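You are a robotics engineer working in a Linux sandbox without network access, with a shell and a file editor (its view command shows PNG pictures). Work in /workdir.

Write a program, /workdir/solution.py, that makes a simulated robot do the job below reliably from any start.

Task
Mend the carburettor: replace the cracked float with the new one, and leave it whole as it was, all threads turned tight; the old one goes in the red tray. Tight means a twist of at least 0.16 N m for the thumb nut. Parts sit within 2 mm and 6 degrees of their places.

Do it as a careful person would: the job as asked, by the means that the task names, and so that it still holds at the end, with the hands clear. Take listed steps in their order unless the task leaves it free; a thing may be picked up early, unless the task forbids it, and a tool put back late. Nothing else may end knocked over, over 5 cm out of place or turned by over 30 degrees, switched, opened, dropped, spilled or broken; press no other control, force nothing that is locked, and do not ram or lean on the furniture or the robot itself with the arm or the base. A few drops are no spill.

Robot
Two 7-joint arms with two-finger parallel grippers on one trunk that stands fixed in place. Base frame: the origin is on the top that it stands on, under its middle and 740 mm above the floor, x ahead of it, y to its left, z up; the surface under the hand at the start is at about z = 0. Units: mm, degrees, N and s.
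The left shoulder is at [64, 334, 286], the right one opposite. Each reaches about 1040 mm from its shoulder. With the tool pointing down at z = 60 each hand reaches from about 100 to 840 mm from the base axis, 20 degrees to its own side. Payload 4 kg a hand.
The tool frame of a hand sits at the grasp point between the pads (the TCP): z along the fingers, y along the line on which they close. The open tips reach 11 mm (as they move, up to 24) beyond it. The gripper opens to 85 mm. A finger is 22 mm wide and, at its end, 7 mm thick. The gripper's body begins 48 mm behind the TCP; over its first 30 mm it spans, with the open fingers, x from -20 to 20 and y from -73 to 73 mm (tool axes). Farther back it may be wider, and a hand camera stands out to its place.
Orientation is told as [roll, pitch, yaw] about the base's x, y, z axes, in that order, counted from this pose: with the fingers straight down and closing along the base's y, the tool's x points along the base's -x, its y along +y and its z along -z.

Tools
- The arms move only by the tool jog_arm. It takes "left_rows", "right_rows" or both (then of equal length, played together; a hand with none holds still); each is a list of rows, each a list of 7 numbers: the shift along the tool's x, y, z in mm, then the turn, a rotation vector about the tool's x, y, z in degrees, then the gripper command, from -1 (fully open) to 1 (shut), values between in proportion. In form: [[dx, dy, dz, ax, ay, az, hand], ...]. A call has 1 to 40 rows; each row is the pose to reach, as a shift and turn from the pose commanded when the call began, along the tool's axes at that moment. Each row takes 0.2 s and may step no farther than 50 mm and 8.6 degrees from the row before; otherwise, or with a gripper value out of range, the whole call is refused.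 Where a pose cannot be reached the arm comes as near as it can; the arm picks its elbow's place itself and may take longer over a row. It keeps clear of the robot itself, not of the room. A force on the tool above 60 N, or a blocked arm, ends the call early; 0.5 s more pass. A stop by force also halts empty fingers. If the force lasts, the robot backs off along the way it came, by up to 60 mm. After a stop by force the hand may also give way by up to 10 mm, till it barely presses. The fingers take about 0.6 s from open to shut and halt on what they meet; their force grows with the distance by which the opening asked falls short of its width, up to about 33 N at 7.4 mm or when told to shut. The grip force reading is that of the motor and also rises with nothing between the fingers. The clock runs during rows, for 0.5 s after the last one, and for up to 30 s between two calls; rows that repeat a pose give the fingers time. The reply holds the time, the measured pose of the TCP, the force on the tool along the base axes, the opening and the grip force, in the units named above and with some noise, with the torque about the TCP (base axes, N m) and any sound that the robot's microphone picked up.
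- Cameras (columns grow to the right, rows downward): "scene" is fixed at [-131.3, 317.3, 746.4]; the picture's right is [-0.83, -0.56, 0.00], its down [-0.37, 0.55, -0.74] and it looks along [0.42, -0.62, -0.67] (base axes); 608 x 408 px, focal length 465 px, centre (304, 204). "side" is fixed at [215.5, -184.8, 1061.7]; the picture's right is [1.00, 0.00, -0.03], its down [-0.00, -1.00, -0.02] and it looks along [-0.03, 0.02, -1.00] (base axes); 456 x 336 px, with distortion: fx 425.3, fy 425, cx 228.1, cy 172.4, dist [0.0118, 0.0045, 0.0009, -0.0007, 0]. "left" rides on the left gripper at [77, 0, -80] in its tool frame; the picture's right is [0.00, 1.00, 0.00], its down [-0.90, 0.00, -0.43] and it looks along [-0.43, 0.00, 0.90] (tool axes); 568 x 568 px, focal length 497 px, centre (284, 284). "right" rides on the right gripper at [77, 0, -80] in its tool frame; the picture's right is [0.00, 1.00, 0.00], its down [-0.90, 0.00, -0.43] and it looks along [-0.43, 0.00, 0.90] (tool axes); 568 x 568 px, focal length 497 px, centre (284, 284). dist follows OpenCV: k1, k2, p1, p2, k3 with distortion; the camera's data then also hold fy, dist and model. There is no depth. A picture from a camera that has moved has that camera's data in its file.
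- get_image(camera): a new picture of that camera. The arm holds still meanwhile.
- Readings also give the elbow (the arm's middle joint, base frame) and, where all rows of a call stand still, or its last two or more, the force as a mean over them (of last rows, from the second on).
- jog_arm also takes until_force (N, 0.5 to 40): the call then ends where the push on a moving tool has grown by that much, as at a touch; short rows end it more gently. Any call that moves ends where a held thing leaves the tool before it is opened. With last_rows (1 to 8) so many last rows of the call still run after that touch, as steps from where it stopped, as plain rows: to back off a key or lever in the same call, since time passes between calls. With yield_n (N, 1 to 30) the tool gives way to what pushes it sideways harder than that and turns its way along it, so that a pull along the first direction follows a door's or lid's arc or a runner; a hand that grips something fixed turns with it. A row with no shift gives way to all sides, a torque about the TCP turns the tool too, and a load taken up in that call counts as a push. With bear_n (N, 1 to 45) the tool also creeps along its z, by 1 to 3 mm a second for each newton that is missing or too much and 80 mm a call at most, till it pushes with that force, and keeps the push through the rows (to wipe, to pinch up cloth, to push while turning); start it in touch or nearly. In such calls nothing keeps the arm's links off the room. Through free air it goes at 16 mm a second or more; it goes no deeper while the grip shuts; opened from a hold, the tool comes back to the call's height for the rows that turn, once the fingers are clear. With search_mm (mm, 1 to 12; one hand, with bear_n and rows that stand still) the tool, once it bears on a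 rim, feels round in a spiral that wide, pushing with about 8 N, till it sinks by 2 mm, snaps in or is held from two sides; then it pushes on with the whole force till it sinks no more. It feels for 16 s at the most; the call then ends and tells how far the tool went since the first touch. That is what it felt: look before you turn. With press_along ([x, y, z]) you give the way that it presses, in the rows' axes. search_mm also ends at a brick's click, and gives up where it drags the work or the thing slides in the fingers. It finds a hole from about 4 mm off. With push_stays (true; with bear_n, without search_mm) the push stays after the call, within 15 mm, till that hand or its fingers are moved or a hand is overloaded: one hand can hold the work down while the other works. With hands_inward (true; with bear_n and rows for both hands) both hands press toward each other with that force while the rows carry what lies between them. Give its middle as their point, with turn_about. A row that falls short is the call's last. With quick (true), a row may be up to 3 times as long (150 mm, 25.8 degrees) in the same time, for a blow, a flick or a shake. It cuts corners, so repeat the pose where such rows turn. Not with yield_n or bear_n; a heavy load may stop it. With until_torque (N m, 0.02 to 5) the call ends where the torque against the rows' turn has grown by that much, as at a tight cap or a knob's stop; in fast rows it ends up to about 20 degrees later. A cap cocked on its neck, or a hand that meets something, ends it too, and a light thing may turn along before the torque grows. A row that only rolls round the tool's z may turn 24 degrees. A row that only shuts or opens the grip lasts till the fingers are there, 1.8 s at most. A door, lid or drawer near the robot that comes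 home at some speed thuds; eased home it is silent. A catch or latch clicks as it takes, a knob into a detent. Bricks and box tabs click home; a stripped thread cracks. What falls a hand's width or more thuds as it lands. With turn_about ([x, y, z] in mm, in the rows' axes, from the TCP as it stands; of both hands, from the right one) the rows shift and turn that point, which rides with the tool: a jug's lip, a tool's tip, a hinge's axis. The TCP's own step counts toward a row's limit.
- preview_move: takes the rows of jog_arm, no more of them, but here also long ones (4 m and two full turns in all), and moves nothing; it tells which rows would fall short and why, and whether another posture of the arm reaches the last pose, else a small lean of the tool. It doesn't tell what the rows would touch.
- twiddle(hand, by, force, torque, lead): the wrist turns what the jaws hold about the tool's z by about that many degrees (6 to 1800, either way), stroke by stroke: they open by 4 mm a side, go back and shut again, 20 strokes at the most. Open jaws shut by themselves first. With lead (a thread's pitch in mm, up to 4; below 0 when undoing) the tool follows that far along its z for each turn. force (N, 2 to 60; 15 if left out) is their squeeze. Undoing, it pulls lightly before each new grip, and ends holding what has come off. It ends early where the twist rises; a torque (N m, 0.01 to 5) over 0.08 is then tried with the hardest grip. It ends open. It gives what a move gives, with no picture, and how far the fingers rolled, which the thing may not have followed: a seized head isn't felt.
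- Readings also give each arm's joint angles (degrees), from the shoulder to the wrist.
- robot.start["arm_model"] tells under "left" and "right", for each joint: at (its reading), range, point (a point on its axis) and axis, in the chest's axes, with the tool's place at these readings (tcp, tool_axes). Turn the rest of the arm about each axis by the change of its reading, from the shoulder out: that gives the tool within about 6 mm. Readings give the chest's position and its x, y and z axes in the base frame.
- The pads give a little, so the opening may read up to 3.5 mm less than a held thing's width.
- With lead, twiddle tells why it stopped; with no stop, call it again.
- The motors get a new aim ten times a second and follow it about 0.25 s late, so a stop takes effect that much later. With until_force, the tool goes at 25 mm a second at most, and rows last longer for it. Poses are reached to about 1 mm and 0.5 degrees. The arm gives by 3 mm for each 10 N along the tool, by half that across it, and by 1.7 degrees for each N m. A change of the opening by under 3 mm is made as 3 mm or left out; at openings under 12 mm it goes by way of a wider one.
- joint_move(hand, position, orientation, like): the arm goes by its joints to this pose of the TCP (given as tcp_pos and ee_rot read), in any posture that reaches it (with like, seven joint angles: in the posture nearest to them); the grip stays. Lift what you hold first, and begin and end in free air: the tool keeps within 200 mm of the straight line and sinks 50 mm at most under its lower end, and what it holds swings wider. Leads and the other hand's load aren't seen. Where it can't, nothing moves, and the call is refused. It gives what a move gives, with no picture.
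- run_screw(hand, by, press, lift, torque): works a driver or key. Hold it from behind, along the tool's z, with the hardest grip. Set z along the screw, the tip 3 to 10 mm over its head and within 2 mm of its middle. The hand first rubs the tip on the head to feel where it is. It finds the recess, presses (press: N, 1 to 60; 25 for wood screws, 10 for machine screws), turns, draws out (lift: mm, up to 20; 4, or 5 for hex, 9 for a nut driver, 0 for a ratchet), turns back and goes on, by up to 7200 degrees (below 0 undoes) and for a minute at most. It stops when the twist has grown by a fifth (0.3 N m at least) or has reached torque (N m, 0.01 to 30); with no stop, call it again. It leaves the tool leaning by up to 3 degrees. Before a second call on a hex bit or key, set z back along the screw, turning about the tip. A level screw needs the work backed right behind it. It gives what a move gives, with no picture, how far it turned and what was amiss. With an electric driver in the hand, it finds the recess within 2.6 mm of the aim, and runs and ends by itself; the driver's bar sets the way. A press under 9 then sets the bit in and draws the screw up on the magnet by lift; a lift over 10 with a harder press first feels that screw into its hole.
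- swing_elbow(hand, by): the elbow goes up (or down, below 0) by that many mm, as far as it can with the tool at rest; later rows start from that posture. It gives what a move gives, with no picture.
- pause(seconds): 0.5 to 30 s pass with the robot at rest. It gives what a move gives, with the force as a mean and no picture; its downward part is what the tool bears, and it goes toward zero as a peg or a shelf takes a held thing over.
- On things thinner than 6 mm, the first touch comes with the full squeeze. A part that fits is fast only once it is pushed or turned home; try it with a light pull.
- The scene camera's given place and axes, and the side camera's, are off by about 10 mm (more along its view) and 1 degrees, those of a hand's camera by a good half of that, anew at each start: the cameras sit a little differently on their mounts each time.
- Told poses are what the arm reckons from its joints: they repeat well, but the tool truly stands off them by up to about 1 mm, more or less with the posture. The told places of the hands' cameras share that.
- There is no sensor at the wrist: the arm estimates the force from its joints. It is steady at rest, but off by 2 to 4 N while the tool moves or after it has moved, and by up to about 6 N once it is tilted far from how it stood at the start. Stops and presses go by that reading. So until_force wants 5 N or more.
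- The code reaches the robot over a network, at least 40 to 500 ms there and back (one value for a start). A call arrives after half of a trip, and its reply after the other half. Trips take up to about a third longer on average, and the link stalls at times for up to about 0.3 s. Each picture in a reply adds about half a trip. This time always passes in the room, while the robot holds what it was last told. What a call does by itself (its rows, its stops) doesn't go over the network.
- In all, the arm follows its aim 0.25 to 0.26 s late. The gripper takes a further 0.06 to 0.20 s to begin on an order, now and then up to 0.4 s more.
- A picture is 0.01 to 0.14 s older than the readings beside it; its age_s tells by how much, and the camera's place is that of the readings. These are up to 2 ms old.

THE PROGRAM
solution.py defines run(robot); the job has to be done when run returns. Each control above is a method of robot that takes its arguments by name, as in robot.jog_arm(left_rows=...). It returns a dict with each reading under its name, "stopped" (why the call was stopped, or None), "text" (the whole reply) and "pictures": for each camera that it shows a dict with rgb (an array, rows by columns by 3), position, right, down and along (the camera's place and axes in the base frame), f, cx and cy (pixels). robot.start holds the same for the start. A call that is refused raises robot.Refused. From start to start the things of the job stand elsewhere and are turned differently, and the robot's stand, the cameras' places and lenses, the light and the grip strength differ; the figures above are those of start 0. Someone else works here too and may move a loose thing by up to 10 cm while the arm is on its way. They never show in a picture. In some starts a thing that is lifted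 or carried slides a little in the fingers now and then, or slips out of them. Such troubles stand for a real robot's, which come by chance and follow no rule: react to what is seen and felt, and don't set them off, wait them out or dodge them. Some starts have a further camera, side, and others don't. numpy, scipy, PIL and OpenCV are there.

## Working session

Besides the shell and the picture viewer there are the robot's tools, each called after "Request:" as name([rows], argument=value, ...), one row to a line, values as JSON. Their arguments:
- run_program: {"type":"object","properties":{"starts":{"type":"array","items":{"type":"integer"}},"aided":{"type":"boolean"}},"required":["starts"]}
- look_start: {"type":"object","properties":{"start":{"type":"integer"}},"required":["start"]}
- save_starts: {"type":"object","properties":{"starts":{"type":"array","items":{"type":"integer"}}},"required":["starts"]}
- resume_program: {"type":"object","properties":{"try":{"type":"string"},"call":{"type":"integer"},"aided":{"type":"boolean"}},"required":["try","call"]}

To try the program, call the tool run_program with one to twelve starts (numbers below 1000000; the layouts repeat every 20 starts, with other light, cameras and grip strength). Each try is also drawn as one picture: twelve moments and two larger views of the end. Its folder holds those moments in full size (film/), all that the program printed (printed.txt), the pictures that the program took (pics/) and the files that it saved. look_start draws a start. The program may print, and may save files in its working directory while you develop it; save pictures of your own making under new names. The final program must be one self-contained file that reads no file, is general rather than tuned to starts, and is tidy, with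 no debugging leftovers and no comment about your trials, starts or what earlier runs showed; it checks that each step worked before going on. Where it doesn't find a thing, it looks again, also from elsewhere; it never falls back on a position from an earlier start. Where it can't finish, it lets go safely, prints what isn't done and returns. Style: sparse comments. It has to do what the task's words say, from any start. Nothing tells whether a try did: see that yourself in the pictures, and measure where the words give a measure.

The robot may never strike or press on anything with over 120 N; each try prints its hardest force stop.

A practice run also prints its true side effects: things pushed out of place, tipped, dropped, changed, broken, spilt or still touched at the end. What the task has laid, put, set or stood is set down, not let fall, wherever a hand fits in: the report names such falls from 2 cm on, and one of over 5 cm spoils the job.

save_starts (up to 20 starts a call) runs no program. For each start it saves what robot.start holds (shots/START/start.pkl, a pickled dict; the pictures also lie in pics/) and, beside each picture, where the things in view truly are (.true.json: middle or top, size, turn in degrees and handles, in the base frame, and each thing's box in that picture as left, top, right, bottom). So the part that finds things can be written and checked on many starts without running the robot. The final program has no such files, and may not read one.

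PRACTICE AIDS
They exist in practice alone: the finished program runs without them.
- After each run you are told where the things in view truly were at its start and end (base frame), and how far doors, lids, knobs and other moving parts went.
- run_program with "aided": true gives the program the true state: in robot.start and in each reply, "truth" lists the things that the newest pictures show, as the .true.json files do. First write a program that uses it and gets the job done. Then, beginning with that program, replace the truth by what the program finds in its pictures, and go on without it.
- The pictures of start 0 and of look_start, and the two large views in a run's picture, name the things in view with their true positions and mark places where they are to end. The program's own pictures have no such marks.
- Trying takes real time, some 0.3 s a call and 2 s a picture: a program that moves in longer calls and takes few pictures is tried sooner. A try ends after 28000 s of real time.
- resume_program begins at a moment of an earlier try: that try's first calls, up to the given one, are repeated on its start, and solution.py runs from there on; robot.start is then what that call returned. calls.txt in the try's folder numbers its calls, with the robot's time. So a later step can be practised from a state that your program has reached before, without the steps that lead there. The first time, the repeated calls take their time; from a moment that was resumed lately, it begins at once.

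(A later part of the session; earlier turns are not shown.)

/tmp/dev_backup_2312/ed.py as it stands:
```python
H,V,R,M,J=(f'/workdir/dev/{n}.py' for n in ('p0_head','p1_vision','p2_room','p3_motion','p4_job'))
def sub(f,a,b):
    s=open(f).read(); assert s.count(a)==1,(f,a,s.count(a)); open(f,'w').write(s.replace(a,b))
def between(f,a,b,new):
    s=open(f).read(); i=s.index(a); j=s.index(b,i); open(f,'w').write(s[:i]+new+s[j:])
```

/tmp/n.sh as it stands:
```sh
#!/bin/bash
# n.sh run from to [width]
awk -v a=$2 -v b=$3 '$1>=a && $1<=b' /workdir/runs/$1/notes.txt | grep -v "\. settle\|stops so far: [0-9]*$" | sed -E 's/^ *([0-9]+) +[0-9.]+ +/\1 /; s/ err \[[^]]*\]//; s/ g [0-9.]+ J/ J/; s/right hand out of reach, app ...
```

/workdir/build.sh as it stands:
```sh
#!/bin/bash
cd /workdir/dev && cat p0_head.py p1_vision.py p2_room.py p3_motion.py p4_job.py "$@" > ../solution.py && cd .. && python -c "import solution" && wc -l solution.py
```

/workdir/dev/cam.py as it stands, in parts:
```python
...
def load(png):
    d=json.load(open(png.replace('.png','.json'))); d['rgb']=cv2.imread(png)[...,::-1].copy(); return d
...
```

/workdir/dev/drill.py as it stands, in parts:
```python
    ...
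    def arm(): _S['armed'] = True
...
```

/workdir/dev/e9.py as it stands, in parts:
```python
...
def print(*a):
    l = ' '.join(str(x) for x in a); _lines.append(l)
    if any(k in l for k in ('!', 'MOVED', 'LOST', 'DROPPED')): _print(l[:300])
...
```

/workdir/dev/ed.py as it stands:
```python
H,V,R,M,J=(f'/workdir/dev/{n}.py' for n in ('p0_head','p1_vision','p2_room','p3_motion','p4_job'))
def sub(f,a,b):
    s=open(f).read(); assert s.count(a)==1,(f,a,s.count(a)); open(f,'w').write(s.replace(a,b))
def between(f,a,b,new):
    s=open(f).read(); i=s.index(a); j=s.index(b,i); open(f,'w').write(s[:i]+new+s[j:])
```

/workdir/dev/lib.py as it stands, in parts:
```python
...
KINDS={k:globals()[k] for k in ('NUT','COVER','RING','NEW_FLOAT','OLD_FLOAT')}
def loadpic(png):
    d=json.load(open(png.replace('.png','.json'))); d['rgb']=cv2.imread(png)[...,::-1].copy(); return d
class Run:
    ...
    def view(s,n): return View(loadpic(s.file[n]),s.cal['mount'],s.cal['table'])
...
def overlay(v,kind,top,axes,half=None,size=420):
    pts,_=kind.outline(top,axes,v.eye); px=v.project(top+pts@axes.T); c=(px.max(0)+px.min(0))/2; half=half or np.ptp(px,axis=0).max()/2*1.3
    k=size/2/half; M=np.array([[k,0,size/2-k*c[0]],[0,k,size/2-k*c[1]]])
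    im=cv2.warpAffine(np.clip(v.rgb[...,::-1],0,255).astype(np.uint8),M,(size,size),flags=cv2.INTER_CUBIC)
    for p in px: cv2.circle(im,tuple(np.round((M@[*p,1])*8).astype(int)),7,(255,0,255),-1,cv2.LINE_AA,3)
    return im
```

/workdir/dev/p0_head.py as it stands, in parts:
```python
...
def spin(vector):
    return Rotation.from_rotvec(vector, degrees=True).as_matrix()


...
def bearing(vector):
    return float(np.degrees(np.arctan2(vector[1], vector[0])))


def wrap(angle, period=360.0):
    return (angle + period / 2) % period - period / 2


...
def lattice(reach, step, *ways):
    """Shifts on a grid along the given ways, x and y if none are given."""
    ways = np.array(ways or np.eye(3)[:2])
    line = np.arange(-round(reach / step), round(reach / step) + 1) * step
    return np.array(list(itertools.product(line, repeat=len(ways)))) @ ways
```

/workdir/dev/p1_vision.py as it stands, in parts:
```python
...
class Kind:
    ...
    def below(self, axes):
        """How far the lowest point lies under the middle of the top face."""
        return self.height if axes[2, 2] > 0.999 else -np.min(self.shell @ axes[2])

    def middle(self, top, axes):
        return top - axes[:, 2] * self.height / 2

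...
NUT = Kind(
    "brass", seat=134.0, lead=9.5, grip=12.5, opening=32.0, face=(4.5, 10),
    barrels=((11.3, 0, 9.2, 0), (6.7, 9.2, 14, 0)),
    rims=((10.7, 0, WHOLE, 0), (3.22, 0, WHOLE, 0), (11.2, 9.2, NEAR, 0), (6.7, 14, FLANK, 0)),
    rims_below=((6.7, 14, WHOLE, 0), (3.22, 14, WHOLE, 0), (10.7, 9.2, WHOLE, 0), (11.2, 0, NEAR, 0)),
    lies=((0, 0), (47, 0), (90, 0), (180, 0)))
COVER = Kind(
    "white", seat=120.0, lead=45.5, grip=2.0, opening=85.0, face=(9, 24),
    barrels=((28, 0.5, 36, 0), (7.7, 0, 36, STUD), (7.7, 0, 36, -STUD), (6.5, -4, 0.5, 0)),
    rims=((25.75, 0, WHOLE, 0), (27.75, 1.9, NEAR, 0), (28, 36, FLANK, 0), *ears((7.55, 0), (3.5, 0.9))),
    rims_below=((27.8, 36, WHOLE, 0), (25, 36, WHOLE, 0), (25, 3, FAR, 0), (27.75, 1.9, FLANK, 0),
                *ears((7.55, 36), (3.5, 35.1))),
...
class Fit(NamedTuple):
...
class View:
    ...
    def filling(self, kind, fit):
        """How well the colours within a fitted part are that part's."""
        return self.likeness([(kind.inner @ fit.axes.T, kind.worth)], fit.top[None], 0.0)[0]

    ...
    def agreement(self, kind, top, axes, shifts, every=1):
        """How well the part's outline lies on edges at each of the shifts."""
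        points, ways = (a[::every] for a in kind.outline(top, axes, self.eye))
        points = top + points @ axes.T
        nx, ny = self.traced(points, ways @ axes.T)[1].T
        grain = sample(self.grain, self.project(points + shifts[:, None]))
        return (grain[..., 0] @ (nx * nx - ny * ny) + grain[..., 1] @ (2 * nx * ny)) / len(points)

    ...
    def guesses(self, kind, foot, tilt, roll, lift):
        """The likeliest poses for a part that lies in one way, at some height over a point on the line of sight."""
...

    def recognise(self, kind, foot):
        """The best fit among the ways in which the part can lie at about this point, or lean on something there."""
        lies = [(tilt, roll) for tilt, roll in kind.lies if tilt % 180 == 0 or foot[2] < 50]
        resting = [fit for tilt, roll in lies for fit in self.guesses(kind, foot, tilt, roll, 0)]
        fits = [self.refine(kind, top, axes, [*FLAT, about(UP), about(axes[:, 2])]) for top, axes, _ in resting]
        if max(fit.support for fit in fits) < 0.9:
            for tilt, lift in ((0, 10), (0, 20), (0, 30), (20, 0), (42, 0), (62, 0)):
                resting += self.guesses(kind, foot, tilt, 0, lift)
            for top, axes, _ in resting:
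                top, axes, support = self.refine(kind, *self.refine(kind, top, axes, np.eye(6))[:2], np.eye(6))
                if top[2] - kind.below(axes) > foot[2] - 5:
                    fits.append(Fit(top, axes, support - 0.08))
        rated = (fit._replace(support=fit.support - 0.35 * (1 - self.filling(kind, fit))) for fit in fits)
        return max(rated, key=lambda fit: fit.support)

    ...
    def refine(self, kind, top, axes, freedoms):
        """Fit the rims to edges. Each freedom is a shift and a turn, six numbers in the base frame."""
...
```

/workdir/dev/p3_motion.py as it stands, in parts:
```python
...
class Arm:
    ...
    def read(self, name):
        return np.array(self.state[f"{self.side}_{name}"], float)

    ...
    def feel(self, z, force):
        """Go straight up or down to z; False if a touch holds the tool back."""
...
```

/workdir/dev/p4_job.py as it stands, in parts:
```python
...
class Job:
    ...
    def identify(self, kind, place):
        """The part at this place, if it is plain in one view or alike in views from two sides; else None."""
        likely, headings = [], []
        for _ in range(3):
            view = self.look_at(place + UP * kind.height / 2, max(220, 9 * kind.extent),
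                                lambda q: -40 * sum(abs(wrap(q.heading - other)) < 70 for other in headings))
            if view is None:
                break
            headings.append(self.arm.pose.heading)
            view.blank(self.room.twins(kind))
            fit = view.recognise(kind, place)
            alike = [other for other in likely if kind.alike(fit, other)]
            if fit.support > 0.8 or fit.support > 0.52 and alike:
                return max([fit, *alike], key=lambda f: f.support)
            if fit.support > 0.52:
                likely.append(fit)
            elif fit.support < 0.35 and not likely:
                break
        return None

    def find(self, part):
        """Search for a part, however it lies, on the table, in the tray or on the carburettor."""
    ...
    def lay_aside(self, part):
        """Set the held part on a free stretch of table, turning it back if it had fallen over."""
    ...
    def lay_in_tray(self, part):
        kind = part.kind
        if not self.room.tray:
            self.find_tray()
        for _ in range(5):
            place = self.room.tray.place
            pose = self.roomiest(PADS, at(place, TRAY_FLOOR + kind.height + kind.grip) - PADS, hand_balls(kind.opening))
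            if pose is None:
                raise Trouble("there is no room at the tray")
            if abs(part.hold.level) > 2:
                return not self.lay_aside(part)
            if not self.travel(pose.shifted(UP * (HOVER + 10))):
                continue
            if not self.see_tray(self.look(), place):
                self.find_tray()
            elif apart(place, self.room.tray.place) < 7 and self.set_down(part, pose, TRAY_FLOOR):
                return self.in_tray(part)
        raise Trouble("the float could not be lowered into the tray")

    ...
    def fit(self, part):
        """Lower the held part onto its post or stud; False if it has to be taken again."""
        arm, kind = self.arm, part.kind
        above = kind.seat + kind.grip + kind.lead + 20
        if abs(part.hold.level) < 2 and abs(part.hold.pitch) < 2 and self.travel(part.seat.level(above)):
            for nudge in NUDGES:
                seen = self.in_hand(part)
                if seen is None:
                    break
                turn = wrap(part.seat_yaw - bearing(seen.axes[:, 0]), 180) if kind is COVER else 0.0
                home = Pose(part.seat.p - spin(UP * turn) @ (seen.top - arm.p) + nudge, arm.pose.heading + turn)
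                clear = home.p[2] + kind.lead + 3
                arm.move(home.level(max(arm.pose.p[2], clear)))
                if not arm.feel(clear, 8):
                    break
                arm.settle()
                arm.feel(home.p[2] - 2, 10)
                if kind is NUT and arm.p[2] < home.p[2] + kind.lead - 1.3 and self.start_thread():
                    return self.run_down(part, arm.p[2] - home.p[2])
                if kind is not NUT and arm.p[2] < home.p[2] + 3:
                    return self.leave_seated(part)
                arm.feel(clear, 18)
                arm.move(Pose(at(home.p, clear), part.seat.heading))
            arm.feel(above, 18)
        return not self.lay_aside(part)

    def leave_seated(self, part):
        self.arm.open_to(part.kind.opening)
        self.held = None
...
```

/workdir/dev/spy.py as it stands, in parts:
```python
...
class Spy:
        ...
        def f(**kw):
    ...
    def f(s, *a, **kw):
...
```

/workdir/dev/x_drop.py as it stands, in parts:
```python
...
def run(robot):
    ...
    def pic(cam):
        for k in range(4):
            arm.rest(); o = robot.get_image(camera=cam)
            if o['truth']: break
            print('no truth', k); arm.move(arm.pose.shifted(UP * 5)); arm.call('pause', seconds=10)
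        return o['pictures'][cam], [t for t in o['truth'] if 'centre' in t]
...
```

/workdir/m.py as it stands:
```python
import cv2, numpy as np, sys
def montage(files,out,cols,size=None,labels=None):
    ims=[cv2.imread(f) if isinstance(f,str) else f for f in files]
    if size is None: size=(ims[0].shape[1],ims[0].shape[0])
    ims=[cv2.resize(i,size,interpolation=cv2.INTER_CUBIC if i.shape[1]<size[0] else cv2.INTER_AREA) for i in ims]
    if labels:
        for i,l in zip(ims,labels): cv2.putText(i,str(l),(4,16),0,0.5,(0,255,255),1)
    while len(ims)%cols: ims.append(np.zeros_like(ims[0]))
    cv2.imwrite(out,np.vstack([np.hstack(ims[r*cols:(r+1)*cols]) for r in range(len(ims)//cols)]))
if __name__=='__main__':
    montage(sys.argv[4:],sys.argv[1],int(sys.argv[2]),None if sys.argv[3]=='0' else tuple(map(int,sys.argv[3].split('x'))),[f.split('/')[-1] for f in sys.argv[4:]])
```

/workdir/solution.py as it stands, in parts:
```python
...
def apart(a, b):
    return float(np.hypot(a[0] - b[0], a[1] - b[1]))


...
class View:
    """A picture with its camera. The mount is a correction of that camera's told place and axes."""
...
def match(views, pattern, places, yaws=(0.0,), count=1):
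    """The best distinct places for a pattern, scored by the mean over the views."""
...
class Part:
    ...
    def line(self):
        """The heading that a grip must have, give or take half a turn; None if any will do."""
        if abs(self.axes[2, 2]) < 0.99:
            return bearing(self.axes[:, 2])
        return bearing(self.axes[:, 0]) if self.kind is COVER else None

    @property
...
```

```bash
cd /workdir && cat > /tmp/cv.py <<'E'
import pickle, sys
d=pickle.load(open(f'/workdir/runs/{sys.argv[1]}/log.pkl','rb')); side=d['cal']['side']
for e in d['log'][int(sys.argv[2]):int(sys.argv[3])]:
    o=e['out']
    if e['call']!='jog_arm' or 'find' in e['tag'] and len(sys.argv)<5: continue
    c=[(t.get('centre'),t.get('yaw'),t.get('tilt')) for t in o.get('truth') or [] if 'cover' in t['name'] and 'centre' in t]
    print(e['n'],e['tag'][-18:],[round(x) for x in o[side+'_tcp_pos']],[round(x) for x in o[side+'_ee_rot']],o[side+'_width'],[round(x) for x in o[side+'_wrist_force']],c)
E
python /tmp/cv.py 037_start113 8 42
```

```text
9 /bring/take/travel [331, 81, 82] [0, 0, -1] 85.1 [1, 0, 2] [([330.0, 82.0, 20.0], -2.0, 180)]
10 /bring/take [331, 81, 82] [0, 0, -1] 85.1 [1, 0, 2] [([330.0, 82.0, 20.0], -2.0, 180)]
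11 /bring/take [331, 81, 37] [0, 0, -1] 85.1 [2, 0, 0] [([330.0, 82.0, 20.0], -2.0, 180)]
12 /bring/take [331, 81, 38] [0, 0, -1] 85.1 [2, 0, 0] [([330.0, 82.0, 20.0], -2.0, 180)]
13 /bring/take [331, 81, 38] [0, 0, -1] 55.6 [2, 0, 0] [([330.0, 81.0, 20.0], -2.0, 179)]
14 t/lay_aside/travel [305, -30, 84] [0, 0, -84] 55.6 [1, 0, -1] [([305.0, -29.0, 66.0], -85.0, 179)]
15 lay_aside/set_down [305, -30, 38] [0, 0, -84] 55.6 [1, -2, 2] [([305.0, -30.0, 20.0], -85.0, 180)]
16 lay_aside/set_down [304, -30, 38] [0, 0, -84] 55.6 [1, -2, 1] [([305.0, -30.0, 20.0], -85.0, 180)]
17 lay_aside/set_down [304, -31, 38] [0, 0, -84] 85.1 [1, -1, 1] [([305.0, -30.0, 20.0], -85.0, 180)]
18 lay_aside/set_down [305, -30, 83] [0, 0, -84] 85.1 [2, 0, 0] [([305.0, -30.0, 20.0], -85.0, 180)]
22 /bring/take/travel [307, -47, 78] [0, 68, -84] 85.1 [0, 1, -1] [([305.0, -30.0, 20.0], -85.0, 180)]
23 /bring/take [306, -47, 79] [0, 68, -84] 85.1 [0, 1, -1] [([305.0, -30.0, 20.0], -85.0, 180)]
24 /bring/take [306, -48, 33] [0, 68, -84] 85.1 [1, 1, -1] [([305.0, -30.0, 20.0], -85.0, 180)]
25 /bring/take [306, -48, 34] [0, 68, -84] 85.1 [1, 0, 0] [([305.0, -30.0, 20.0], -85.0, 180)]
26 /bring/take [307, -48, 34] [0, 68, -84] 55.6 [1, 1, 0] [([305.0, -30.0, 20.0], -85.0, 180)]
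27 t/lay_aside/travel [303, -15, 101] [0, -55, -84] 55.6 [3, 0, 0] [([305.0, -36.0, 93.0], 97.0, 57)]
28 lay_aside/set_down [304, -15, 56] [0, -56, -84] 55.6 [3, 0, 1] [([306.0, -36.0, 49.0], 97.0, 55)]
29 lay_aside/set_down [304, -15, 55] [0, -55, -84] 55.6 [4, 0, 0] [([306.0, -36.0, 49.0], 97.0, 54)]
30 lay_aside/set_down [304, -15, 55] [0, -55, -84] 85.1 [4, 1, 1] [([326.0, 15.0, 20.0], 92.0, 0)]
31 lay_aside/set_down [303, -15, 102] [0, -55, -84] 85.1 [2, 1, 2] [([326.0, 15.0, 20.0], 92.0, 0)]
41 /bring/take/travel [327, 0, 84] [0, 50, -88] 85.1 [0, 1, 0] [([326.0, 15.0, 20.0], 92.0, 0)]
42 bring/take/measure [327, 0, 84] [0, 50, -88] 85.1 [0, 1, 0] [([326.0, 15.0, 20.0], 92.0, 0)]
```

```bash
cd /workdir && cat dev/drill.py; /tmp/n.sh 036_start134 230 345 200 | grep -v "travel.*True" | sed -E 's/ F \[[^]]*\]//; s/ J \[[^]]*\]//' | awk '!/recognise/ || /s0\.[5-9]/' | head -30; cat /tmp/show2.py
```

```text
_P, _MAXD = 0.035, 14
def _hook(spy):
    rng = np.random.default_rng(int(abs(spy.start['pictures']['scene']['position'][0]) * 100)); done = _S['done'] = []
    def hook(name, kw):
        job = _S.get('job')
        if not (name == 'jog_arm' and job and job.arm and job.arm.load and _S.get('armed') and len(done) < _MAXD): return None
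        if not (job.held or job.arm.load is not NUT) or 'set_down' in spy.tag: return None
        key = job.arm.side + '_rows'; rows = kw[key]
        if len(rows) < 4 or _S.get('bring_drops', 0) >= 1: return None
        p = _P * (0.4 if 'until_force' in kw else 1)
        if rng.random() > 1 - (1 - p) ** len(rows): return None
        k = int(rng.integers(1, len(rows) - 1)); rows = [list(r) for r in rows[:k + 2]]
        for r in rows[k:]: r[6] = max(-1.0, 1 - (job.arm.width + 9) / 42.5)
        done.append(_S['part'].name); _S['bring_drops'] = _S.get('bring_drops', 0) + 1
        o = spy._r.jog_arm(**{key: (rows + [rows[-1]] * 2)[-40:]}); note('INJECT drop', _S['part'].name, o[job.arm.side + '_tcp_pos'], spy.tag)
        spy.log.append(dict(n=len(spy.log) + 1, call='jog_arm', kw={}, tag='inject', out={k: v for k, v in o.items() if k != 'pictures'}))
        return {key: [[0, 0, 0, 0, 0, 0, 1.0]]}
    return hook
def _steps(job):
    lost = set(); res = _S['res'] = []
    def do(part, put):
        if part in lost: return
        if put == job.fit and lost & {job.old, job.new, job.ring, job.cover}: put = job.lay_aside
        _S['part'], _S['bring_drops'] = part, 0; n = len(_S['spy'].log)
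        try: job.bring(part, put); ok = True
        except Trouble as e:
            ok = False; lost.add(part); note('FAILED', part.name, e, loud=True); job.withdraw(); job.held = None
        if _S['bring_drops'] or not ok: res.append(f"{part.name.split()[-1] if 'float' not in part.name else part.name[:3]}@{n}{'+' if ok else '-'}{len(_S['spy'].log) - n}")
    def arm(): _S['armed'] = True
    yield 'survey', job.survey
    yield 'arm', arm
    for nut in job.nuts: yield 'nut', partial(do, nut, job.lay_aside)
    for k in range(2):
        for part, put in [(job.cover, job.lay_aside), (job.ring, job.lay_aside), (job.new, job.lay_aside) if k else (job.old, job.lay_in_tray),
                          (job.new, job.fit), (job.ring, job.fit), (job.cover, job.fit), (job.nuts[k], job.lay_aside)]:
            yield part.name, partial(do, part, put)
    yield 'sum', lambda: _print(' '.join(res))
Job.steps = _steps
230 . feel 173.5 18 -> True at [500.4 29.4 174.3] tw 34 w 55.4
230 < take cover -> True 
230 > lay_aside cover
230 INJECT drop cover [490.5, 108.0, 194.3]
231 ! jog_arm heard: thud
231 x travel P[470. 180. 83.4] h-20 l0 p0 Slipped('the part has left the fingers')
231 x lay_aside cover Slipped('the part has left the fingers')
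232 > find cover
269 . recognise [523. 469. 0.] F[547.3 481.5 63.4] t66 s0.53
290 . recognise [544.5 469. 0. ] F[552.6 488. 27.8] t90 s0.51
297 . recognise [104.7 474.8 0. ] F[74. 479.9 27.8] t90 s0.55
305 . recognise [104.7 474.8 0. ] F[68.7 484.5 27.7] t90 s0.57
305 < find cover -> None top [68.7 484.5 27.7] tilt 90 line -125.94518716203343 true [-220.0, 1986.0, -720.0] yaw 157.0 tilt 180
305 > take cover
305 > find cover
308 . recognise [79.3 499.1 -0.1] F[49.1 508.6 27.5] t90 s0.58
316 . recognise [79.3 499.1 -0.1] F[45.7 511.5 27.8] t90 s0.57
316 < find cover -> None top [49.1 508.6 27.5] tilt 90 line -130.51075104953935 true [-220.0, 1986.0, -720.0] yaw 157.0 tilt 180
316 > dislodge cover True
318 > find cover
321 . recognise [60.8 522.3 -0.2] F[90.9 534. 27.8] t90 s0.65
329 . recognise [60.8 522.3 -0.2] F[95.8 529.5 24.9] t90 s0.54
329 < find cover -> None top [90.9 534. 27.8] tilt 90 line 47.080925069633636 true [-220.0, 1986.0, -720.0] yaw 157.0 tilt 180
329 < dislodge cover True -> None 
329 > dislodge cover False
331 > find cover
334 . recognise [78.6 520.8 -0.2] F[51.3 507.7 27.5] t90 s0.56
342 . recognise [78.6 520.8 -0.2] F[42.3 515.8 27.7] t90 s0.58
exec(open('/workdir/dev/lib.py').read())
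ims=[]
for a in sys.argv[1:]:
    p,n=a.split(':'); R=Run('runs/'+p); n=min((k for k in R.file if k>=int(n))); print(a,n); im=cv2.resize(cv2.imread(R.file[n]),(380,380)); cv2.putText(im,a.split('start')[1],(5,15),0,.5,(0,255,255)); ims.append(im)
while len(ims)%4: ims.append(0*ims[0])
cv2.imwrite('/tmp/x.png',np.vstack([np.hstack(ims[i:i+4]) for i in range(0,len(ims),4)]))
```

```bash
cd /workdir && python /tmp/show2.py 036_start134:269 036_start134:297 036_start134:305 036_start134:321 036_start112:365 036_start112:368 036_start112:371 036_start112:375; /tmp/n.sh 036_start112 357 385 150 | cut -c1-100
```

```text
036_start134:269 269
036_start134:297 297
036_start134:305 305
036_start134:321 321
036_start112:365 365
036_start112:368 368
036_start112:371 371
036_start112:375 377
357 . shut kind -> True at [231.1 75.9 38.8] tw 1 w 55.6 F [0.2 0.9 3.5] J [52 42 -22 106 25 36 -22]
357 < take cover -> True 
357 > fit cover
357 INJECT drop cover [320.6, -99.9, 188.3]
358 x travel P[320.3 -100. 187.5] h90 l0 p0 Slipped('the part has left the fingers')
358 x fit cover Slipped('the part has left the fingers')
359 > find cover
360 . travel P[406. -26.2 309.2] h41 l0 p0 -> True at [405. -25.5 308.9] tw 0 w 84.8 F [-0.1 -0.3 0.
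363 . travel P[387.4 14.1 394.3] h46 l0 p0 -> True at [385.7 14.5 393.4] tw 0 w 84.8 F [0.5 0. 0.6] 
365 . recognise [317.8 -58.9 84. ] F[334.2 -38.8 144.1] t45 s0.46
366 . travel P[406.4 -107.3 394.3] h-29 l0 p0 -> True at [405.5 -106.5 394.2] tw -61 w 84.8 F [-2. 0
368 . recognise [317.8 -58.9 84. ] F[312.5 -70.5 138.7] t63 s0.33
369 . travel P[404.2 14.4 412.3] h45 l0 p0 -> True at [402.6 15. 411.9] tw 0 w 84.8 F [-1. 0.6 1. ] 
371 . recognise [332.8 -56.9 102. ] F[333.3 -41.6 141.7] t8 s0.37
372 . travel P[420.1 -107.4 412.3] h-30 l0 p0 -> True at [419.5 -106.3 412.5] tw -62 w 84.8 F [-0.9 
374 . recognise [332.8 -56.9 102. ] F[324.5 -69.3 170.2] t65 s0.29
375 . travel P[342.6 -0.5 310.3] h49 l0 p0 -> True at [341.7 -0.5 309.5] tw 0 w 84.8 F [-0.7 -0.1 1.
377 . recognise [276.9 -77. 0. ] F[283.8 -77.2 27.9] t90 s0.34
378 . travel P[321.1 -21.1 310.3] h50 l0 p0 -> True at [320.3 -21. 309.7] tw 0 w 84.8 F [-0.6 -0.5 1
380 . recognise [255.9 -98. 0. ] F[296.9 -90.1 27.8] t90 s0.20
381 . travel P[361.4 26.1 310.3] h50 l0 p0 -> True at [360.3 26.3 309.5] tw 0 w 84.8 F [-2.6 1. 1.4]
383 . recognise [296.1 -50.8 0. ] F[314.1 -65.2 61.9] t4 s0.29
384 . travel P[514.4 -129.1 310.3] h24 l0 p0 -> True at [513.7 -128.4 310.7] tw 0 w 84.8 F [-1.2 -0.
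```

View /tmp/x.png

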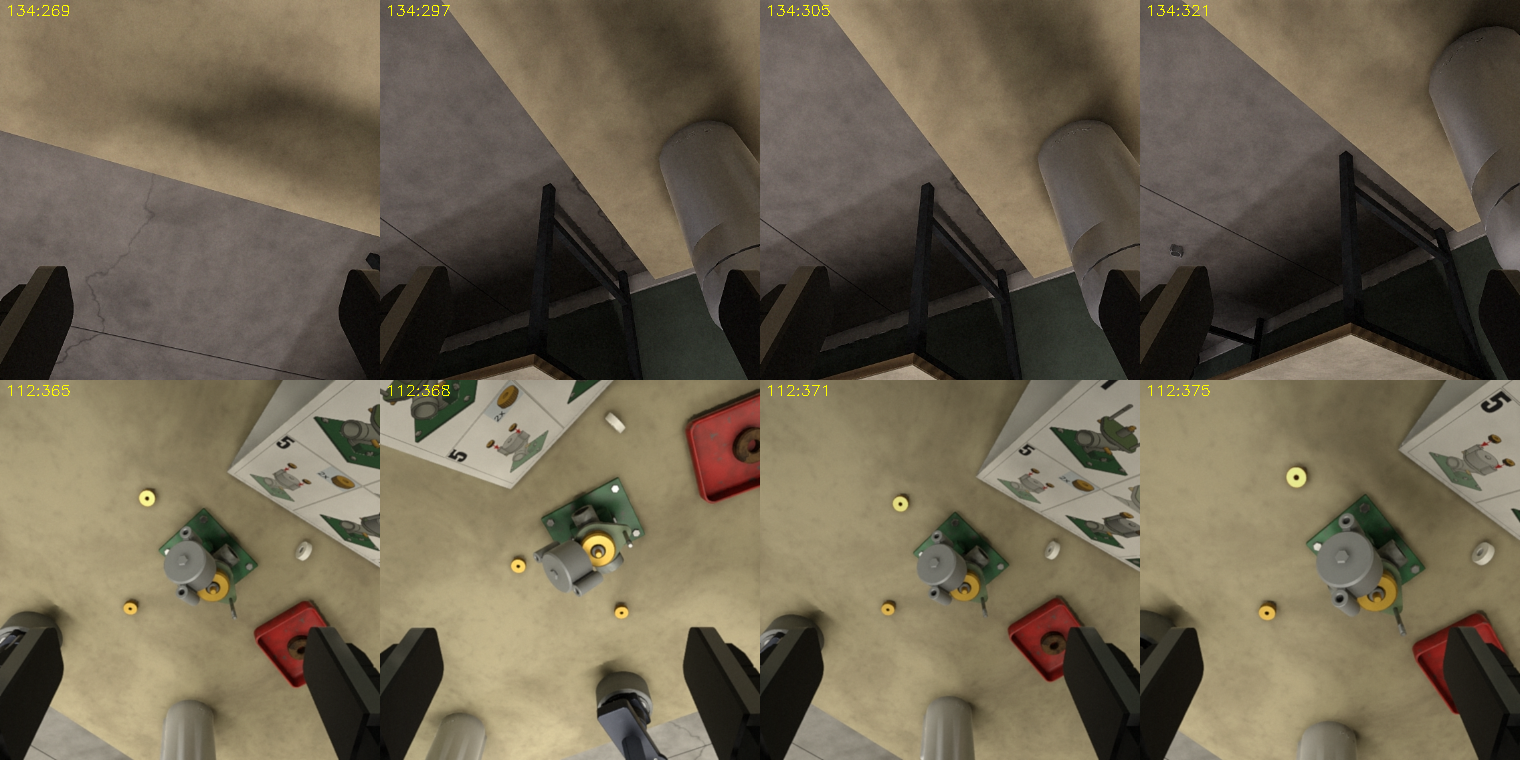

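```bash
cd /workdir && python - <<'E'
exec(open('/workdir/dev/ed.py').read())
between(V,'            for tilt, lift in ((0, 10), (0, 20)','        rated = ','''            rolls, hang = ((0, 45, 90, 135), 30 * (foot[2] > 50)) if kind is COVER else ((0,), 0)
            for lift in (10, 20, 30):
                resting += self.guesses(kind, foot, 0, 0, lift)
            for tilt, roll in itertools.product((20, 42, 62), rolls):
                resting += self.guesses(kind, foot, tilt, roll, -hang / 2)
            for top, axes, _ in resting:
                top, axes, support = self.refine(kind, *self.refine(kind, top, axes, np.eye(6))[:2], np.eye(6))
                if top[2] - kind.below(axes) > foot[2] - hang - 5:
                    fits.append(Fit(top, axes, support - 0.08))
''')
sub(J,'''            if view is None:
                break
            headings.append''','''            if view is None or any(abs(wrap(self.arm.pose.heading - other)) < 25 for other in headings):
                break
            headings.append''')
E
cat > /tmp/r2.py <<'E'
exec(open('/workdir/dev/lib.py').read())
import time
R=Run('runs/036_start112')
print([ (t['centre'],t['yaw'],t['tilt']) for t in R.D['log'][364]['out']['truth'] if 'cover' in t['name']][:1])
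ims=[]
for n,foot in ((365,[317.8,-58.9,84]),(368,[317.8,-58.9,84]),(371,[332.8,-56.9,102]),(374,[332.8,-56.9,102])):
    v=R.view(n); t=time.time(); f=v.recognise(COVER,np.array(foot,float))
    print(n,COVER.middle(f.top,f.axes),np.degrees(np.arccos(f.axes[2,2])).round(),round(bearing(f.axes[:,0])),round(f.support,2),round(v.filling(COVER,f),2),round(time.time()-t,1))
    ims.append(overlay(v,COVER,f.top,f.axes,size=380))
cv2.imwrite('/tmp/x.png',np.hstack(ims))
E
python /tmp/r2.py
```

```text
[([321.0, -56.0, 105.0], -138.0, 51)]
365 [326.98 -53.79 121.22] 56.0 -138 0.51 0.75 5.4
368 [313.16 -59.54 107.77] 62.0 -168 0.4 0.92 5.8
371 [322.92 -43.4  104.01] 15.0 42 0.4 0.65 5.4
374 [325.86 -69.54 135.68] 59.0 82 0.32 0.84 5.5
```

View /tmp/x.png

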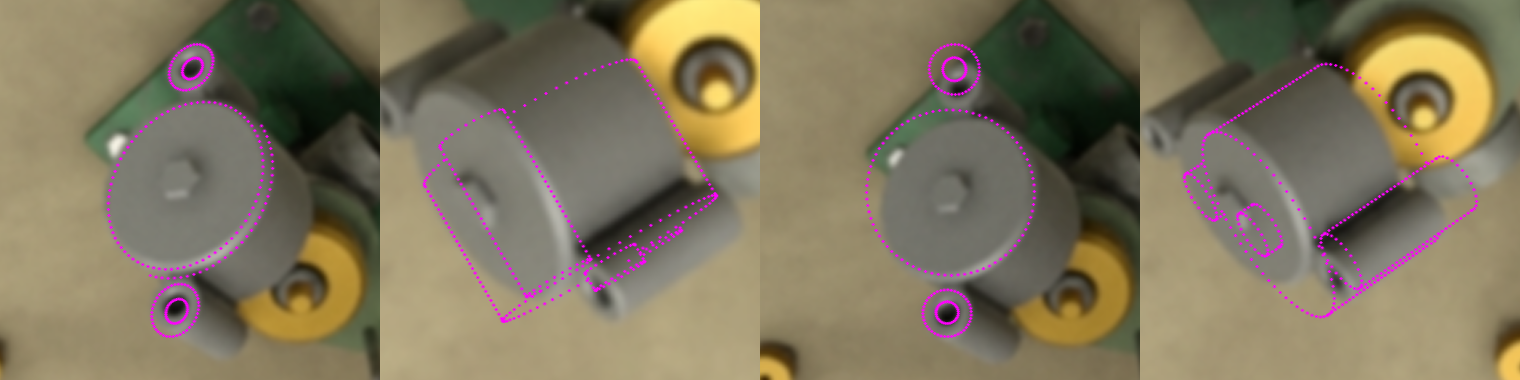

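```bash
cd /workdir && python - <<'E'
exec(open('/workdir/dev/ed.py').read())
sub(V,'''    def recognise(self, kind, foot):''','''    def improve(self, kind, fit):
        """Rock a guess about its middle till its outline lies best, then fit it with all freedoms."""
        shifts = lattice(kind.extent / 8, kind.extent / 32, *self.axes[:2])
        for step in (12, 12, 5):
            middle, tried = kind.middle(fit.top, fit.axes), []
            for axes in spin(lattice(step, step, *np.eye(3))) @ fit.axes:
                top = middle + axes[:, 2] * kind.height / 2
                worth = self.agreement(kind, top, axes, shifts, 2)
                tried.append(Fit(top + shifts[np.argmax(worth)], axes, worth.max()))
            fit = max(tried, key=lambda fit: fit.support)
        return self.refine(kind, *self.refine(kind, fit.top, fit.axes, np.eye(6))[:2], np.eye(6))

    def recognise(self, kind, foot):''')
E
cat > /tmp/r3.py <<'E'
exec(open('/workdir/dev/lib.py').read())
import time
R=Run('runs/036_start112')
ims=[]
for n,foot in ((365,[317.8,-58.9,84]),(368,[317.8,-58.9,84]),(371,[332.8,-56.9,102]),(374,[332.8,-56.9,102])):
    v=R.view(n); t=time.time(); foot=np.array(foot,float); G=[]
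    for tilt,roll in itertools.product((20,42,62),(0,45,90,135)): G+=v.guesses(COVER,foot,tilt,roll,-15)
    t1=time.time()-t
    G.sort(key=lambda f:-f.support); F=[v.improve(COVER,g) for g in G]; k=int(np.argmax([f.support for f in F])); f=F[k]
    print(n,k,[round(g.support,2) for g in G[:6]],COVER.middle(f.top,f.axes),np.degrees(np.arccos(f.axes[2,2])).round(),round(bearing(f.axes[:,0])),f.axes[2].round(2),round(f.support,2),round(v.filling(COVER,f),2),round(t1,1),round(time.time()-t,1))
    ims.append(overlay(v,COVER,f.top,f.axes,size=380))
cv2.imwrite('/tmp/x.png',np.hstack(ims))
E
python /tmp/r3.py
```

```text
365 27 [np.float64(0.49), np.float64(0.49), np.float64(0.48), np.float64(0.47), np.float64(0.47), np.float64(0.46)] [322.06 -55.95 107.72] 53.0 41 [-0.73 -0.32  0.61] 0.95 0.86 3.6 6.6
368 23 [np.float64(0.41), np.float64(0.4), np.float64(0.38), np.float64(0.36), np.float64(0.36), np.float64(0.36)] [323.06 -58.21 107.32] 54.0 -138 [0.74 0.33 0.59] 0.76 0.77 3.5 7.2
371 15 [np.float64(0.54), np.float64(0.43), np.float64(0.38), np.float64(0.37), np.float64(0.37), np.float64(0.36)] [321.18 -56.82 105.36] 52.0 -139 [0.73 0.31 0.61] 0.9 0.84 3.8 7.0
374 25 [np.float64(0.42), np.float64(0.42), np.float64(0.41), np.float64(0.4), np.float64(0.39), np.float64(0.39)] [343.64 -80.28 140.64] 72.0 -71 [0.72 0.62 0.31] 0.6 0.29 3.8 7.3
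```

View /tmp/x.png

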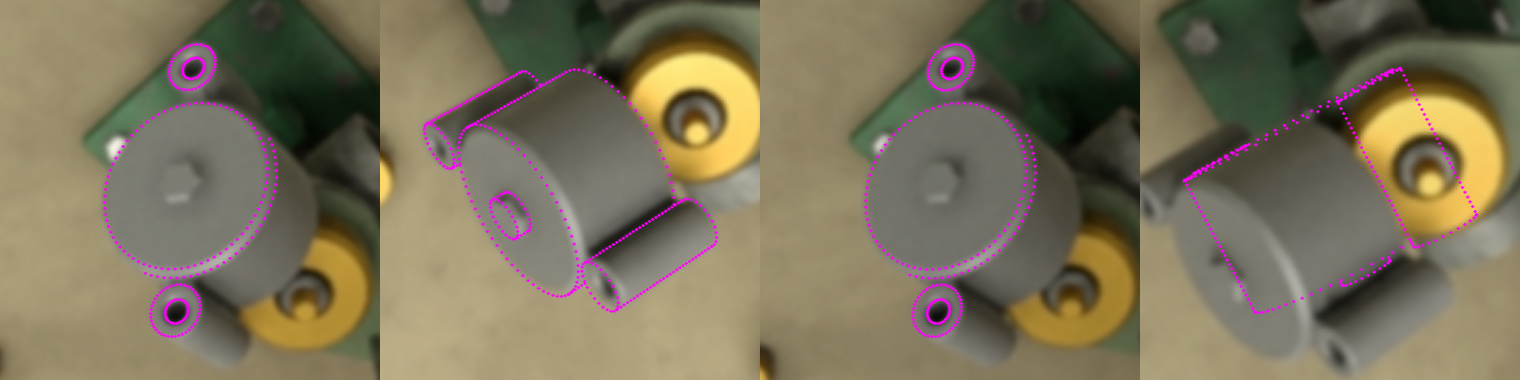

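```bash
cd /workdir && cp solution.py /tmp/prev_spy.py && python - <<'E'
exec(open('/workdir/dev/ed.py').read())
sub(V,'''            for top, axes, _ in resting:
                top, axes, support = self.refine(kind, *self.refine(kind, top, axes, np.eye(6))[:2], np.eye(6))
                if top''','''            for top, axes, support in (self.improve(kind, fit) for fit in resting):
                if top''')
sub(J,'''        if abs(self.axes[2, 2]) < 0.99:
            return bearing(self.axes[:, 2])
        return bearing(self.axes[:, 0]) if self.kind is COVER else None
''','''        if self.kind is COVER and abs(self.axes[2, 2]) > 0.82:
            return bearing(self.axes[:, 0])
        return bearing(self.axes[:, 2]) if abs(self.axes[2, 2]) < 0.99 else None
''')
E
cat > /tmp/r4.py <<'E'
exec(open('/workdir/dev/lib.py').read())
import re,time,random
sys.path.insert(0,'/tmp'); import sol_old as O
KN={'first nut':'NUT','second nut':'NUT','cover':'COVER','baffle ring':'RING','new float':'NEW_FLOAT','cracked float':'OLD_FLOAT'}
TN={'first nut':'thumb nut','second nut':'thumb nut','cover':'float chamber cover'}
cases=[]
for p in sorted(glob.glob('runs/036_*')):
    R=Run(p); name=None; T={}
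    for l in open(p+'/notes.txt'):
        m=re.search(r'> find (.*\w)',l)
        if m: name=m.group(1)
        m=re.match(r' *(\d+) .*recognise \[(.*?)\].*s(-?[\d.]+)$',l)
        if not m or name not in KN: continue
        n=int(m.group(1)); foot=np.array(m.group(2).split(),float)
        # injected calls are not in the log, so pictures are matched by order
        tr=[t for e in R.D['log'][max(0,n-3):n] for t in e['out'].get('truth') or [] if t['name']==TN.get(name,name) and 'centre' in t]
        if not tr or n not in R.file: continue
        t=min(tr[::-1],key=lambda t:apart(t['centre'],foot)); pos=apart(t['centre'],foot)<35 and abs(t['centre'][2]-foot[2])<45
        cases.append((p,n,name,foot,t,pos,float(m.group(3))))
random.seed(1); P=[c for c in cases if c[5] and c[6]<0.9]; N=sorted([c for c in cases if not c[5]],key=lambda c:-c[6])
N=[c for k in KN for c in [c for c in N if c[2]==k][:(14 if k=='cover' else 5)]]
todo=(P+N)[int(sys.argv[1])::2]; Rs={}
for p,n,name,foot,t,pos,s in todo:
    R=Rs.setdefault(p,Run(p)); v=R.view(n); K=KINDS[KN[name]]; t0=time.time(); f=v.recognise(K,foot); dt=time.time()-t0
    o=O.View(loadpic(R.file[n]),R.cal['mount'],R.cal['table']); g=o.recognise(getattr(O,KN[name]),foot)
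    d=lambda f:f"{np.linalg.norm(K.middle(f.top,f.axes)-t['centre']):.0f}mm t{np.degrees(np.arccos(np.clip(f.axes[2,2],-1,1))):.0f} s{f.support:.2f}"
    print('P' if pos else 'N',p[-3:],n,KN[name],'t',t['tilt'],'old',d(g),'new',d(f),f'{dt:.0f}s',flush=True)
E
(OMP_NUM_THREADS=1 python /tmp/r4.py 0 > /tmp/o0.txt & OMP_NUM_THREADS=1 python /tmp/r4.py 1 > /tmp/o1.txt; wait); sort -k1,1r -k4,4 -k2,3n /tmp/o0.txt /tmp/o1.txt
```

```text
P 112 365 COVER t 51 old 28mm t45 s0.45 new 3mm t53 s0.82 9s
P 112 368 COVER t 51 old 28mm t62 s0.30 new 4mm t54 s0.60 9s
P 112 371 COVER t 51 old 26mm t0 s0.38 new 21mm t47 s0.44 9s
P 112 374 COVER t 51 old 52mm t61 s0.31 new 30mm t70 s0.40 9s
P 112 393 COVER t 51 old 39mm t44 s0.44 new 4mm t53 s0.50 9s
P 112 396 COVER t 51 old 46mm t60 s0.25 new 40mm t56 s0.35 9s
P 112 399 COVER t 51 old 11mm t0 s0.44 new 3mm t53 s0.78 9s
P 112 402 COVER t 51 old 28mm t63 s0.33 new 7mm t50 s0.65 10s
P 112 462 COVER t 51 old 24mm t0 s0.36 new 20mm t18 s0.43 9s
P 112 465 COVER t 51 old 51mm t62 s0.24 new 37mm t66 s0.35 10s
P 112 487 COVER t 51 old 45mm t60 s0.39 new 17mm t19 s0.45 9s
P 112 490 COVER t 51 old 70mm t64 s0.31 new 29mm t64 s0.38 9s
P 112 548 COVER t 51 old 32mm t43 s0.40 new 2mm t52 s0.76 9s
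P 112 551 COVER t 51 old 38mm t64 s0.34 new 8mm t50 s0.69 10s
P 113 235 COVER t 175 old 2mm t175 s0.70 new 2mm t175 s0.70 12s
P 113 239 COVER t 175 old 3mm t0 s0.81 new 3mm t0 s0.81 12s
P 113 254 COVER t 180 old 2mm t180 s0.72 new 2mm t180 s0.72 12s
P 113 258 COVER t 180 old 2mm t180 s0.84 new 2mm t180 s0.84 12s
P 113 530 COVER t 180 old 2mm t180 s0.83 new 2mm t180 s0.83 2s
P 113 557 COVER t 180 old 2mm t180 s0.82 new 2mm t180 s0.82 2s
P 113 577 COVER t 180 old 2mm t180 s0.84 new 2mm t180 s0.84 2s
P 113 598 COVER t 180 old 2mm t180 s0.85 new 2mm t180 s0.85 2s
P 113 616 COVER t 180 old 2mm t180 s0.85 new 2mm t180 s0.85 2s
P 113 641 COVER t 180 old 2mm t180 s0.86 new 2mm t180 s0.86 2s
P 113 663 COVER t 180 old 2mm t180 s0.86 new 2mm t180 s0.86 2s
P 113 681 COVER t 90 old 2mm t90 s0.57 new 2mm t90 s0.57 13s
P 113 684 COVER t 90 old 4mm t90 s0.68 new 4mm t90 s0.68 13s
P 113 701 COVER t 180 old 2mm t180 s0.85 new 2mm t180 s0.85 2s
P 113 704 COVER t 180 old 2mm t180 s0.85 new 2mm t180 s0.85 2s
P 113 726 COVER t 180 old 2mm t180 s0.83 new 2mm t180 s0.83 2s
P 113 749 COVER t 180 old 2mm t180 s0.86 new 2mm t180 s0.86 2s
P 113 771 COVER t 180 old 2mm t180 s0.84 new 2mm t180 s0.84 2s
P 113 793 COVER t 180 old 2mm t180 s0.84 new 2mm t180 s0.84 2s
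P 113 815 COVER t 180 old 2mm t180 s0.86 new 2mm t180 s0.86 2s
P 116 436 COVER t 90 old 4mm t89 s0.59 new 4mm t89 s0.59 13s
P 116 439 COVER t 90 old 3mm t90 s0.57 new 3mm t90 s0.57 13s
P 116 442 COVER t 90 old 2mm t89 s0.63 new 4mm t90 s0.63 13s
P 116 445 COVER t 90 old 5mm t90 s0.59 new 5mm t90 s0.59 13s
P 116 460 COVER t 0 old 3mm t0 s0.88 new 3mm t0 s0.88 2s
P 130 218 COVER t 0 old 3mm t0 s0.85 new 3mm t0 s0.85 2s
P 130 366 COVER t 9 old 8mm t10 s0.77 new 8mm t10 s0.77 13s
P 130 369 COVER t 9 old 3mm t14 s0.76 new 3mm t14 s0.76 12s
P 130 372 COVER t 9 old 2mm t9 s0.78 new 2mm t9 s0.79 13s
P 130 375 COVER t 9 old 6mm t10 s0.81 new 5mm t9 s0.81 13s
P 130 386 COVER t 90 old 8mm t90 s0.55 new 8mm t90 s0.55 13s
P 130 389 COVER t 90 old 7mm t90 s0.68 new 7mm t90 s0.68 12s
P 130 411 COVER t 90 old 2mm t90 s0.71 new 2mm t90 s0.71 14s
P 130 414 COVER t 90 old 1mm t90 s0.72 new 1mm t90 s0.72 13s
P 130 417 COVER t 90 old 2mm t90 s0.70 new 2mm t90 s0.70 13s
P 130 420 COVER t 90 old 1mm t90 s0.73 new 1mm t90 s0.73 13s
P 130 433 COVER t 90 old 1mm t90 s0.69 new 1mm t90 s0.69 13s
P 130 436 COVER t 90 old 2mm t90 s0.59 new 2mm t90 s0.59 14s
P 130 454 COVER t 0 old 3mm t0 s0.85 new 3mm t0 s0.85 2s
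P 135 379 COVER t 0 old 2mm t0 s0.87 new 2mm t0 s0.87 2s
P 117 204 NUT t 90 old 1mm t90 s0.88 new 1mm t90 s0.88 2s
P 117 207 NUT t 90 old 1mm t90 s0.84 new 1mm t90 s0.84 2s
P 117 521 NUT t 90 old 1mm t91 s0.87 new 1mm t91 s0.87 2s
P 119 211 NUT t 0 old 0mm t0 s0.91 new 0mm t0 s0.91 0s
P 131 132 NUT t 90 old 2mm t47 s0.80 new 2mm t47 s0.80 2s
P 131 135 NUT t 90 old 1mm t90 s0.76 new 1mm t90 s0.76 2s
P 131 139 NUT t 90 old 2mm t90 s0.61 new 4mm t90 s0.63 2s
P 131 142 NUT t 90 old 1mm t90 s0.75 new 1mm t90 s0.75 2s
P 131 145 NUT t 90 old 1mm t90 s0.76 new 1mm t90 s0.76 2s
P 131 158 NUT t 90 old 1mm t90 s0.81 new 1mm t90 s0.81 2s
P 131 161 NUT t 90 old 1mm t90 s0.79 new 1mm t90 s0.79 2s
P 131 174 NUT t 90 old 1mm t90 s0.80 new 1mm t90 s0.80 2s
P 131 177 NUT t 90 old 1mm t90 s0.74 new 1mm t90 s0.74 2s
P 131 464 NUT t 90 old 1mm t90 s0.76 new 1mm t90 s0.76 2s
P 131 467 NUT t 90 old 1mm t90 s0.68 new 1mm t90 s0.68 2s
P 135 530 NUT t 47 old 1mm t47 s0.89 new 1mm t47 s0.89 1s
P 113 376 OLD_FLOAT t 0 old 24mm t12 s0.63 new 1mm t1 s0.80 2s
P 113 380 OLD_FLOAT t 0 old 18mm t37 s0.50 new 0mm t0 s0.85 2s
P 113 384 OLD_FLOAT t 0 old 24mm t13 s0.70 new 1mm t1 s0.91 2s
P 113 387 OLD_FLOAT t 0 old 26mm t14 s0.72 new 26mm t14 s0.71 2s
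P 113 391 OLD_FLOAT t 0 old 25mm t0 s0.55 new 25mm t0 s0.55 2s
P 113 395 OLD_FLOAT t 0 old 26mm t14 s0.72 new 26mm t14 s0.73 2s
P 113 446 OLD_FLOAT t 0 old 1mm t0 s0.77 new 1mm t0 s0.77 2s
P 113 450 OLD_FLOAT t 0 old 0mm t0 s0.88 new 0mm t0 s0.86 2s
P 116 259 OLD_FLOAT t 0 old 1mm t0 s0.56 new 1mm t0 s0.57 2s
P 116 299 OLD_FLOAT t 37 old 1mm t37 s0.79 new 1mm t37 s0.79 2s
P 116 302 OLD_FLOAT t 37 old 1mm t37 s0.83 new 1mm t37 s0.82 2s
P 116 305 OLD_FLOAT t 37 old 1mm t37 s0.79 new 1mm t37 s0.81 2s
P 116 308 OLD_FLOAT t 37 old 1mm t37 s0.79 new 1mm t37 s0.79 2s
P 116 321 OLD_FLOAT t 0 old 0mm t0 s0.89 new 0mm t0 s0.89 0s
P 117 297 OLD_FLOAT t 0 old 0mm t0 s0.70 new 0mm t0 s0.70 1s
P 117 300 OLD_FLOAT t 0 old 1mm t0 s0.62 new 1mm t0 s0.62 1s
P 118 259 OLD_FLOAT t 0 old 2mm t0 s0.86 new 2mm t0 s0.87 2s
P 131 346 OLD_FLOAT t 0 old 0mm t0 s0.83 new 0mm t0 s0.85 2s
P 113 296 RING t 0 old 1mm t0 s0.88 new 1mm t0 s0.88 0s
P 135 337 RING t 180 old 1mm t0 s0.89 new 1mm t0 s0.89 0s
N 113 545 COVER t 180 old 6mm t0 s0.52 new 3mm t179 s0.76 13s
N 113 551 COVER t 180 old 8mm t8 s0.58 new 3mm t179 s0.76 12s
N 134 269 COVER t 180 old 1872mm t66 s0.53 new 1865mm t67 s0.56 13s
N 134 290 COVER t 180 old 1852mm t90 s0.51 new 1870mm t66 s0.55 14s
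N 134 297 COVER t 180 old 1696mm t90 s0.55 new 1696mm t90 s0.55 13s
N 134 305 COVER t 180 old 1691mm t90 s0.57 new 1691mm t90 s0.57 13s
N 134 308 COVER t 180 old 1667mm t90 s0.60 new 1667mm t90 s0.60 13s
N 134 316 COVER t 180 old 1664mm t90 s0.57 new 1712mm t70 s0.63 13s
N 134 321 COVER t 180 old 1672mm t90 s0.65 new 1672mm t90 s0.65 15s
N 134 329 COVER t 180 old 1678mm t90 s0.55 new 1656mm t90 s0.57 15s
N 134 334 COVER t 180 old 1669mm t90 s0.62 new 1669mm t90 s0.62 15s
N 134 342 COVER t 180 old 1678mm t90 s0.65 new 1678mm t90 s0.65 14s
N 134 420 COVER t 180 old 1718mm t65 s0.53 new 1727mm t70 s0.54 13s
N 134 470 COVER t 180 old 1744mm t67 s0.52 new 1735mm t67 s0.57 15s
N 113 290 RING t 0 old 189mm t25 s0.16 new 189mm t24 s0.17 1s
N 118 316 RING t 0 old 91mm t0 s-0.45 new 91mm t0 s-0.45 1s
N 131 403 RING t 0 old 45mm t64 s-0.33 new 45mm t56 s-0.27 1s
```

```bash
cd /workdir && python - <<'E'
exec(open('/workdir/dev/ed.py').read())
sub(J,'''            arm.feel(above, 18)
        return not self.lay_aside(part)
''','''            arm.feel(above, 18)
        self.lay_aside(part)
        self.find(part)
        return False
''')
sub(J,'''                return not self.lay_aside(part)
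''','''                self.lay_aside(part)
                return False
''')
s=open('/workdir/dev/drill.py').read()
a=s.index("    for k in range(2):"); b=s.index("    yield 'sum'")
s=s[:a]+'''    for k in range(4):
        for put in (job.lay_aside, job.fit): yield 'cover', partial(do, job.cover, put)
'''+s[b:]
s=s.replace("_P, _MAXD = 0.035, 14","_P, _MAXD = 0.07, 14").replace("    yield 'arm', arm\n    for nut in job.nuts: yield 'nut', partial(do, nut, job.lay_aside)\n","    for nut in job.nuts: yield 'nut', partial(do, nut, job.lay_aside)\n    yield 'arm', arm\n")
s=s.replace("if not (job.held or job.arm.load is not NUT)","if job.arm.load is not COVER")
open('/workdir/dev/drill2.py','w').write(s)
E
./build.sh spy.py drill2.py; tail -22 dev/drill2.py | head -30
```

```text
1651 solution.py
        o = spy._r.jog_arm(**{key: (rows + [rows[-1]] * 2)[-40:]}); note('INJECT drop', _S['part'].name, o[job.arm.side + '_tcp_pos'], spy.tag)
        spy.log.append(dict(n=len(spy.log) + 1, call='jog_arm', kw={}, tag='inject', out={k: v for k, v in o.items() if k != 'pictures'}))
        return {key: [[0, 0, 0, 0, 0, 0, 1.0]]}
    return hook
def _steps(job):
    lost = set(); res = _S['res'] = []
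    def do(part, put):
        if part in lost: return
        if put == job.fit and lost & {job.old, job.new, job.ring, job.cover}: put = job.lay_aside
        _S['part'], _S['bring_drops'] = part, 0; n = len(_S['spy'].log)
        try: job.bring(part, put); ok = True
        except Trouble as e:
            ok = False; lost.add(part); note('FAILED', part.name, e, loud=True); job.withdraw(); job.held = None
        if _S['bring_drops'] or not ok: res.append(f"{part.name.split()[-1] if 'float' not in part.name else part.name[:3]}@{n}{'+' if ok else '-'}{len(_S['spy'].log) - n}")
    def arm(): _S['armed'] = True
    yield 'survey', job.survey
    for nut in job.nuts: yield 'nut', partial(do, nut, job.lay_aside)
    yield 'arm', arm
    for k in range(4):
        for put in (job.lay_aside, job.fit): yield 'cover', partial(do, job.cover, put)
    yield 'sum', lambda: _print(' '.join(res))
Job.steps = _steps
```

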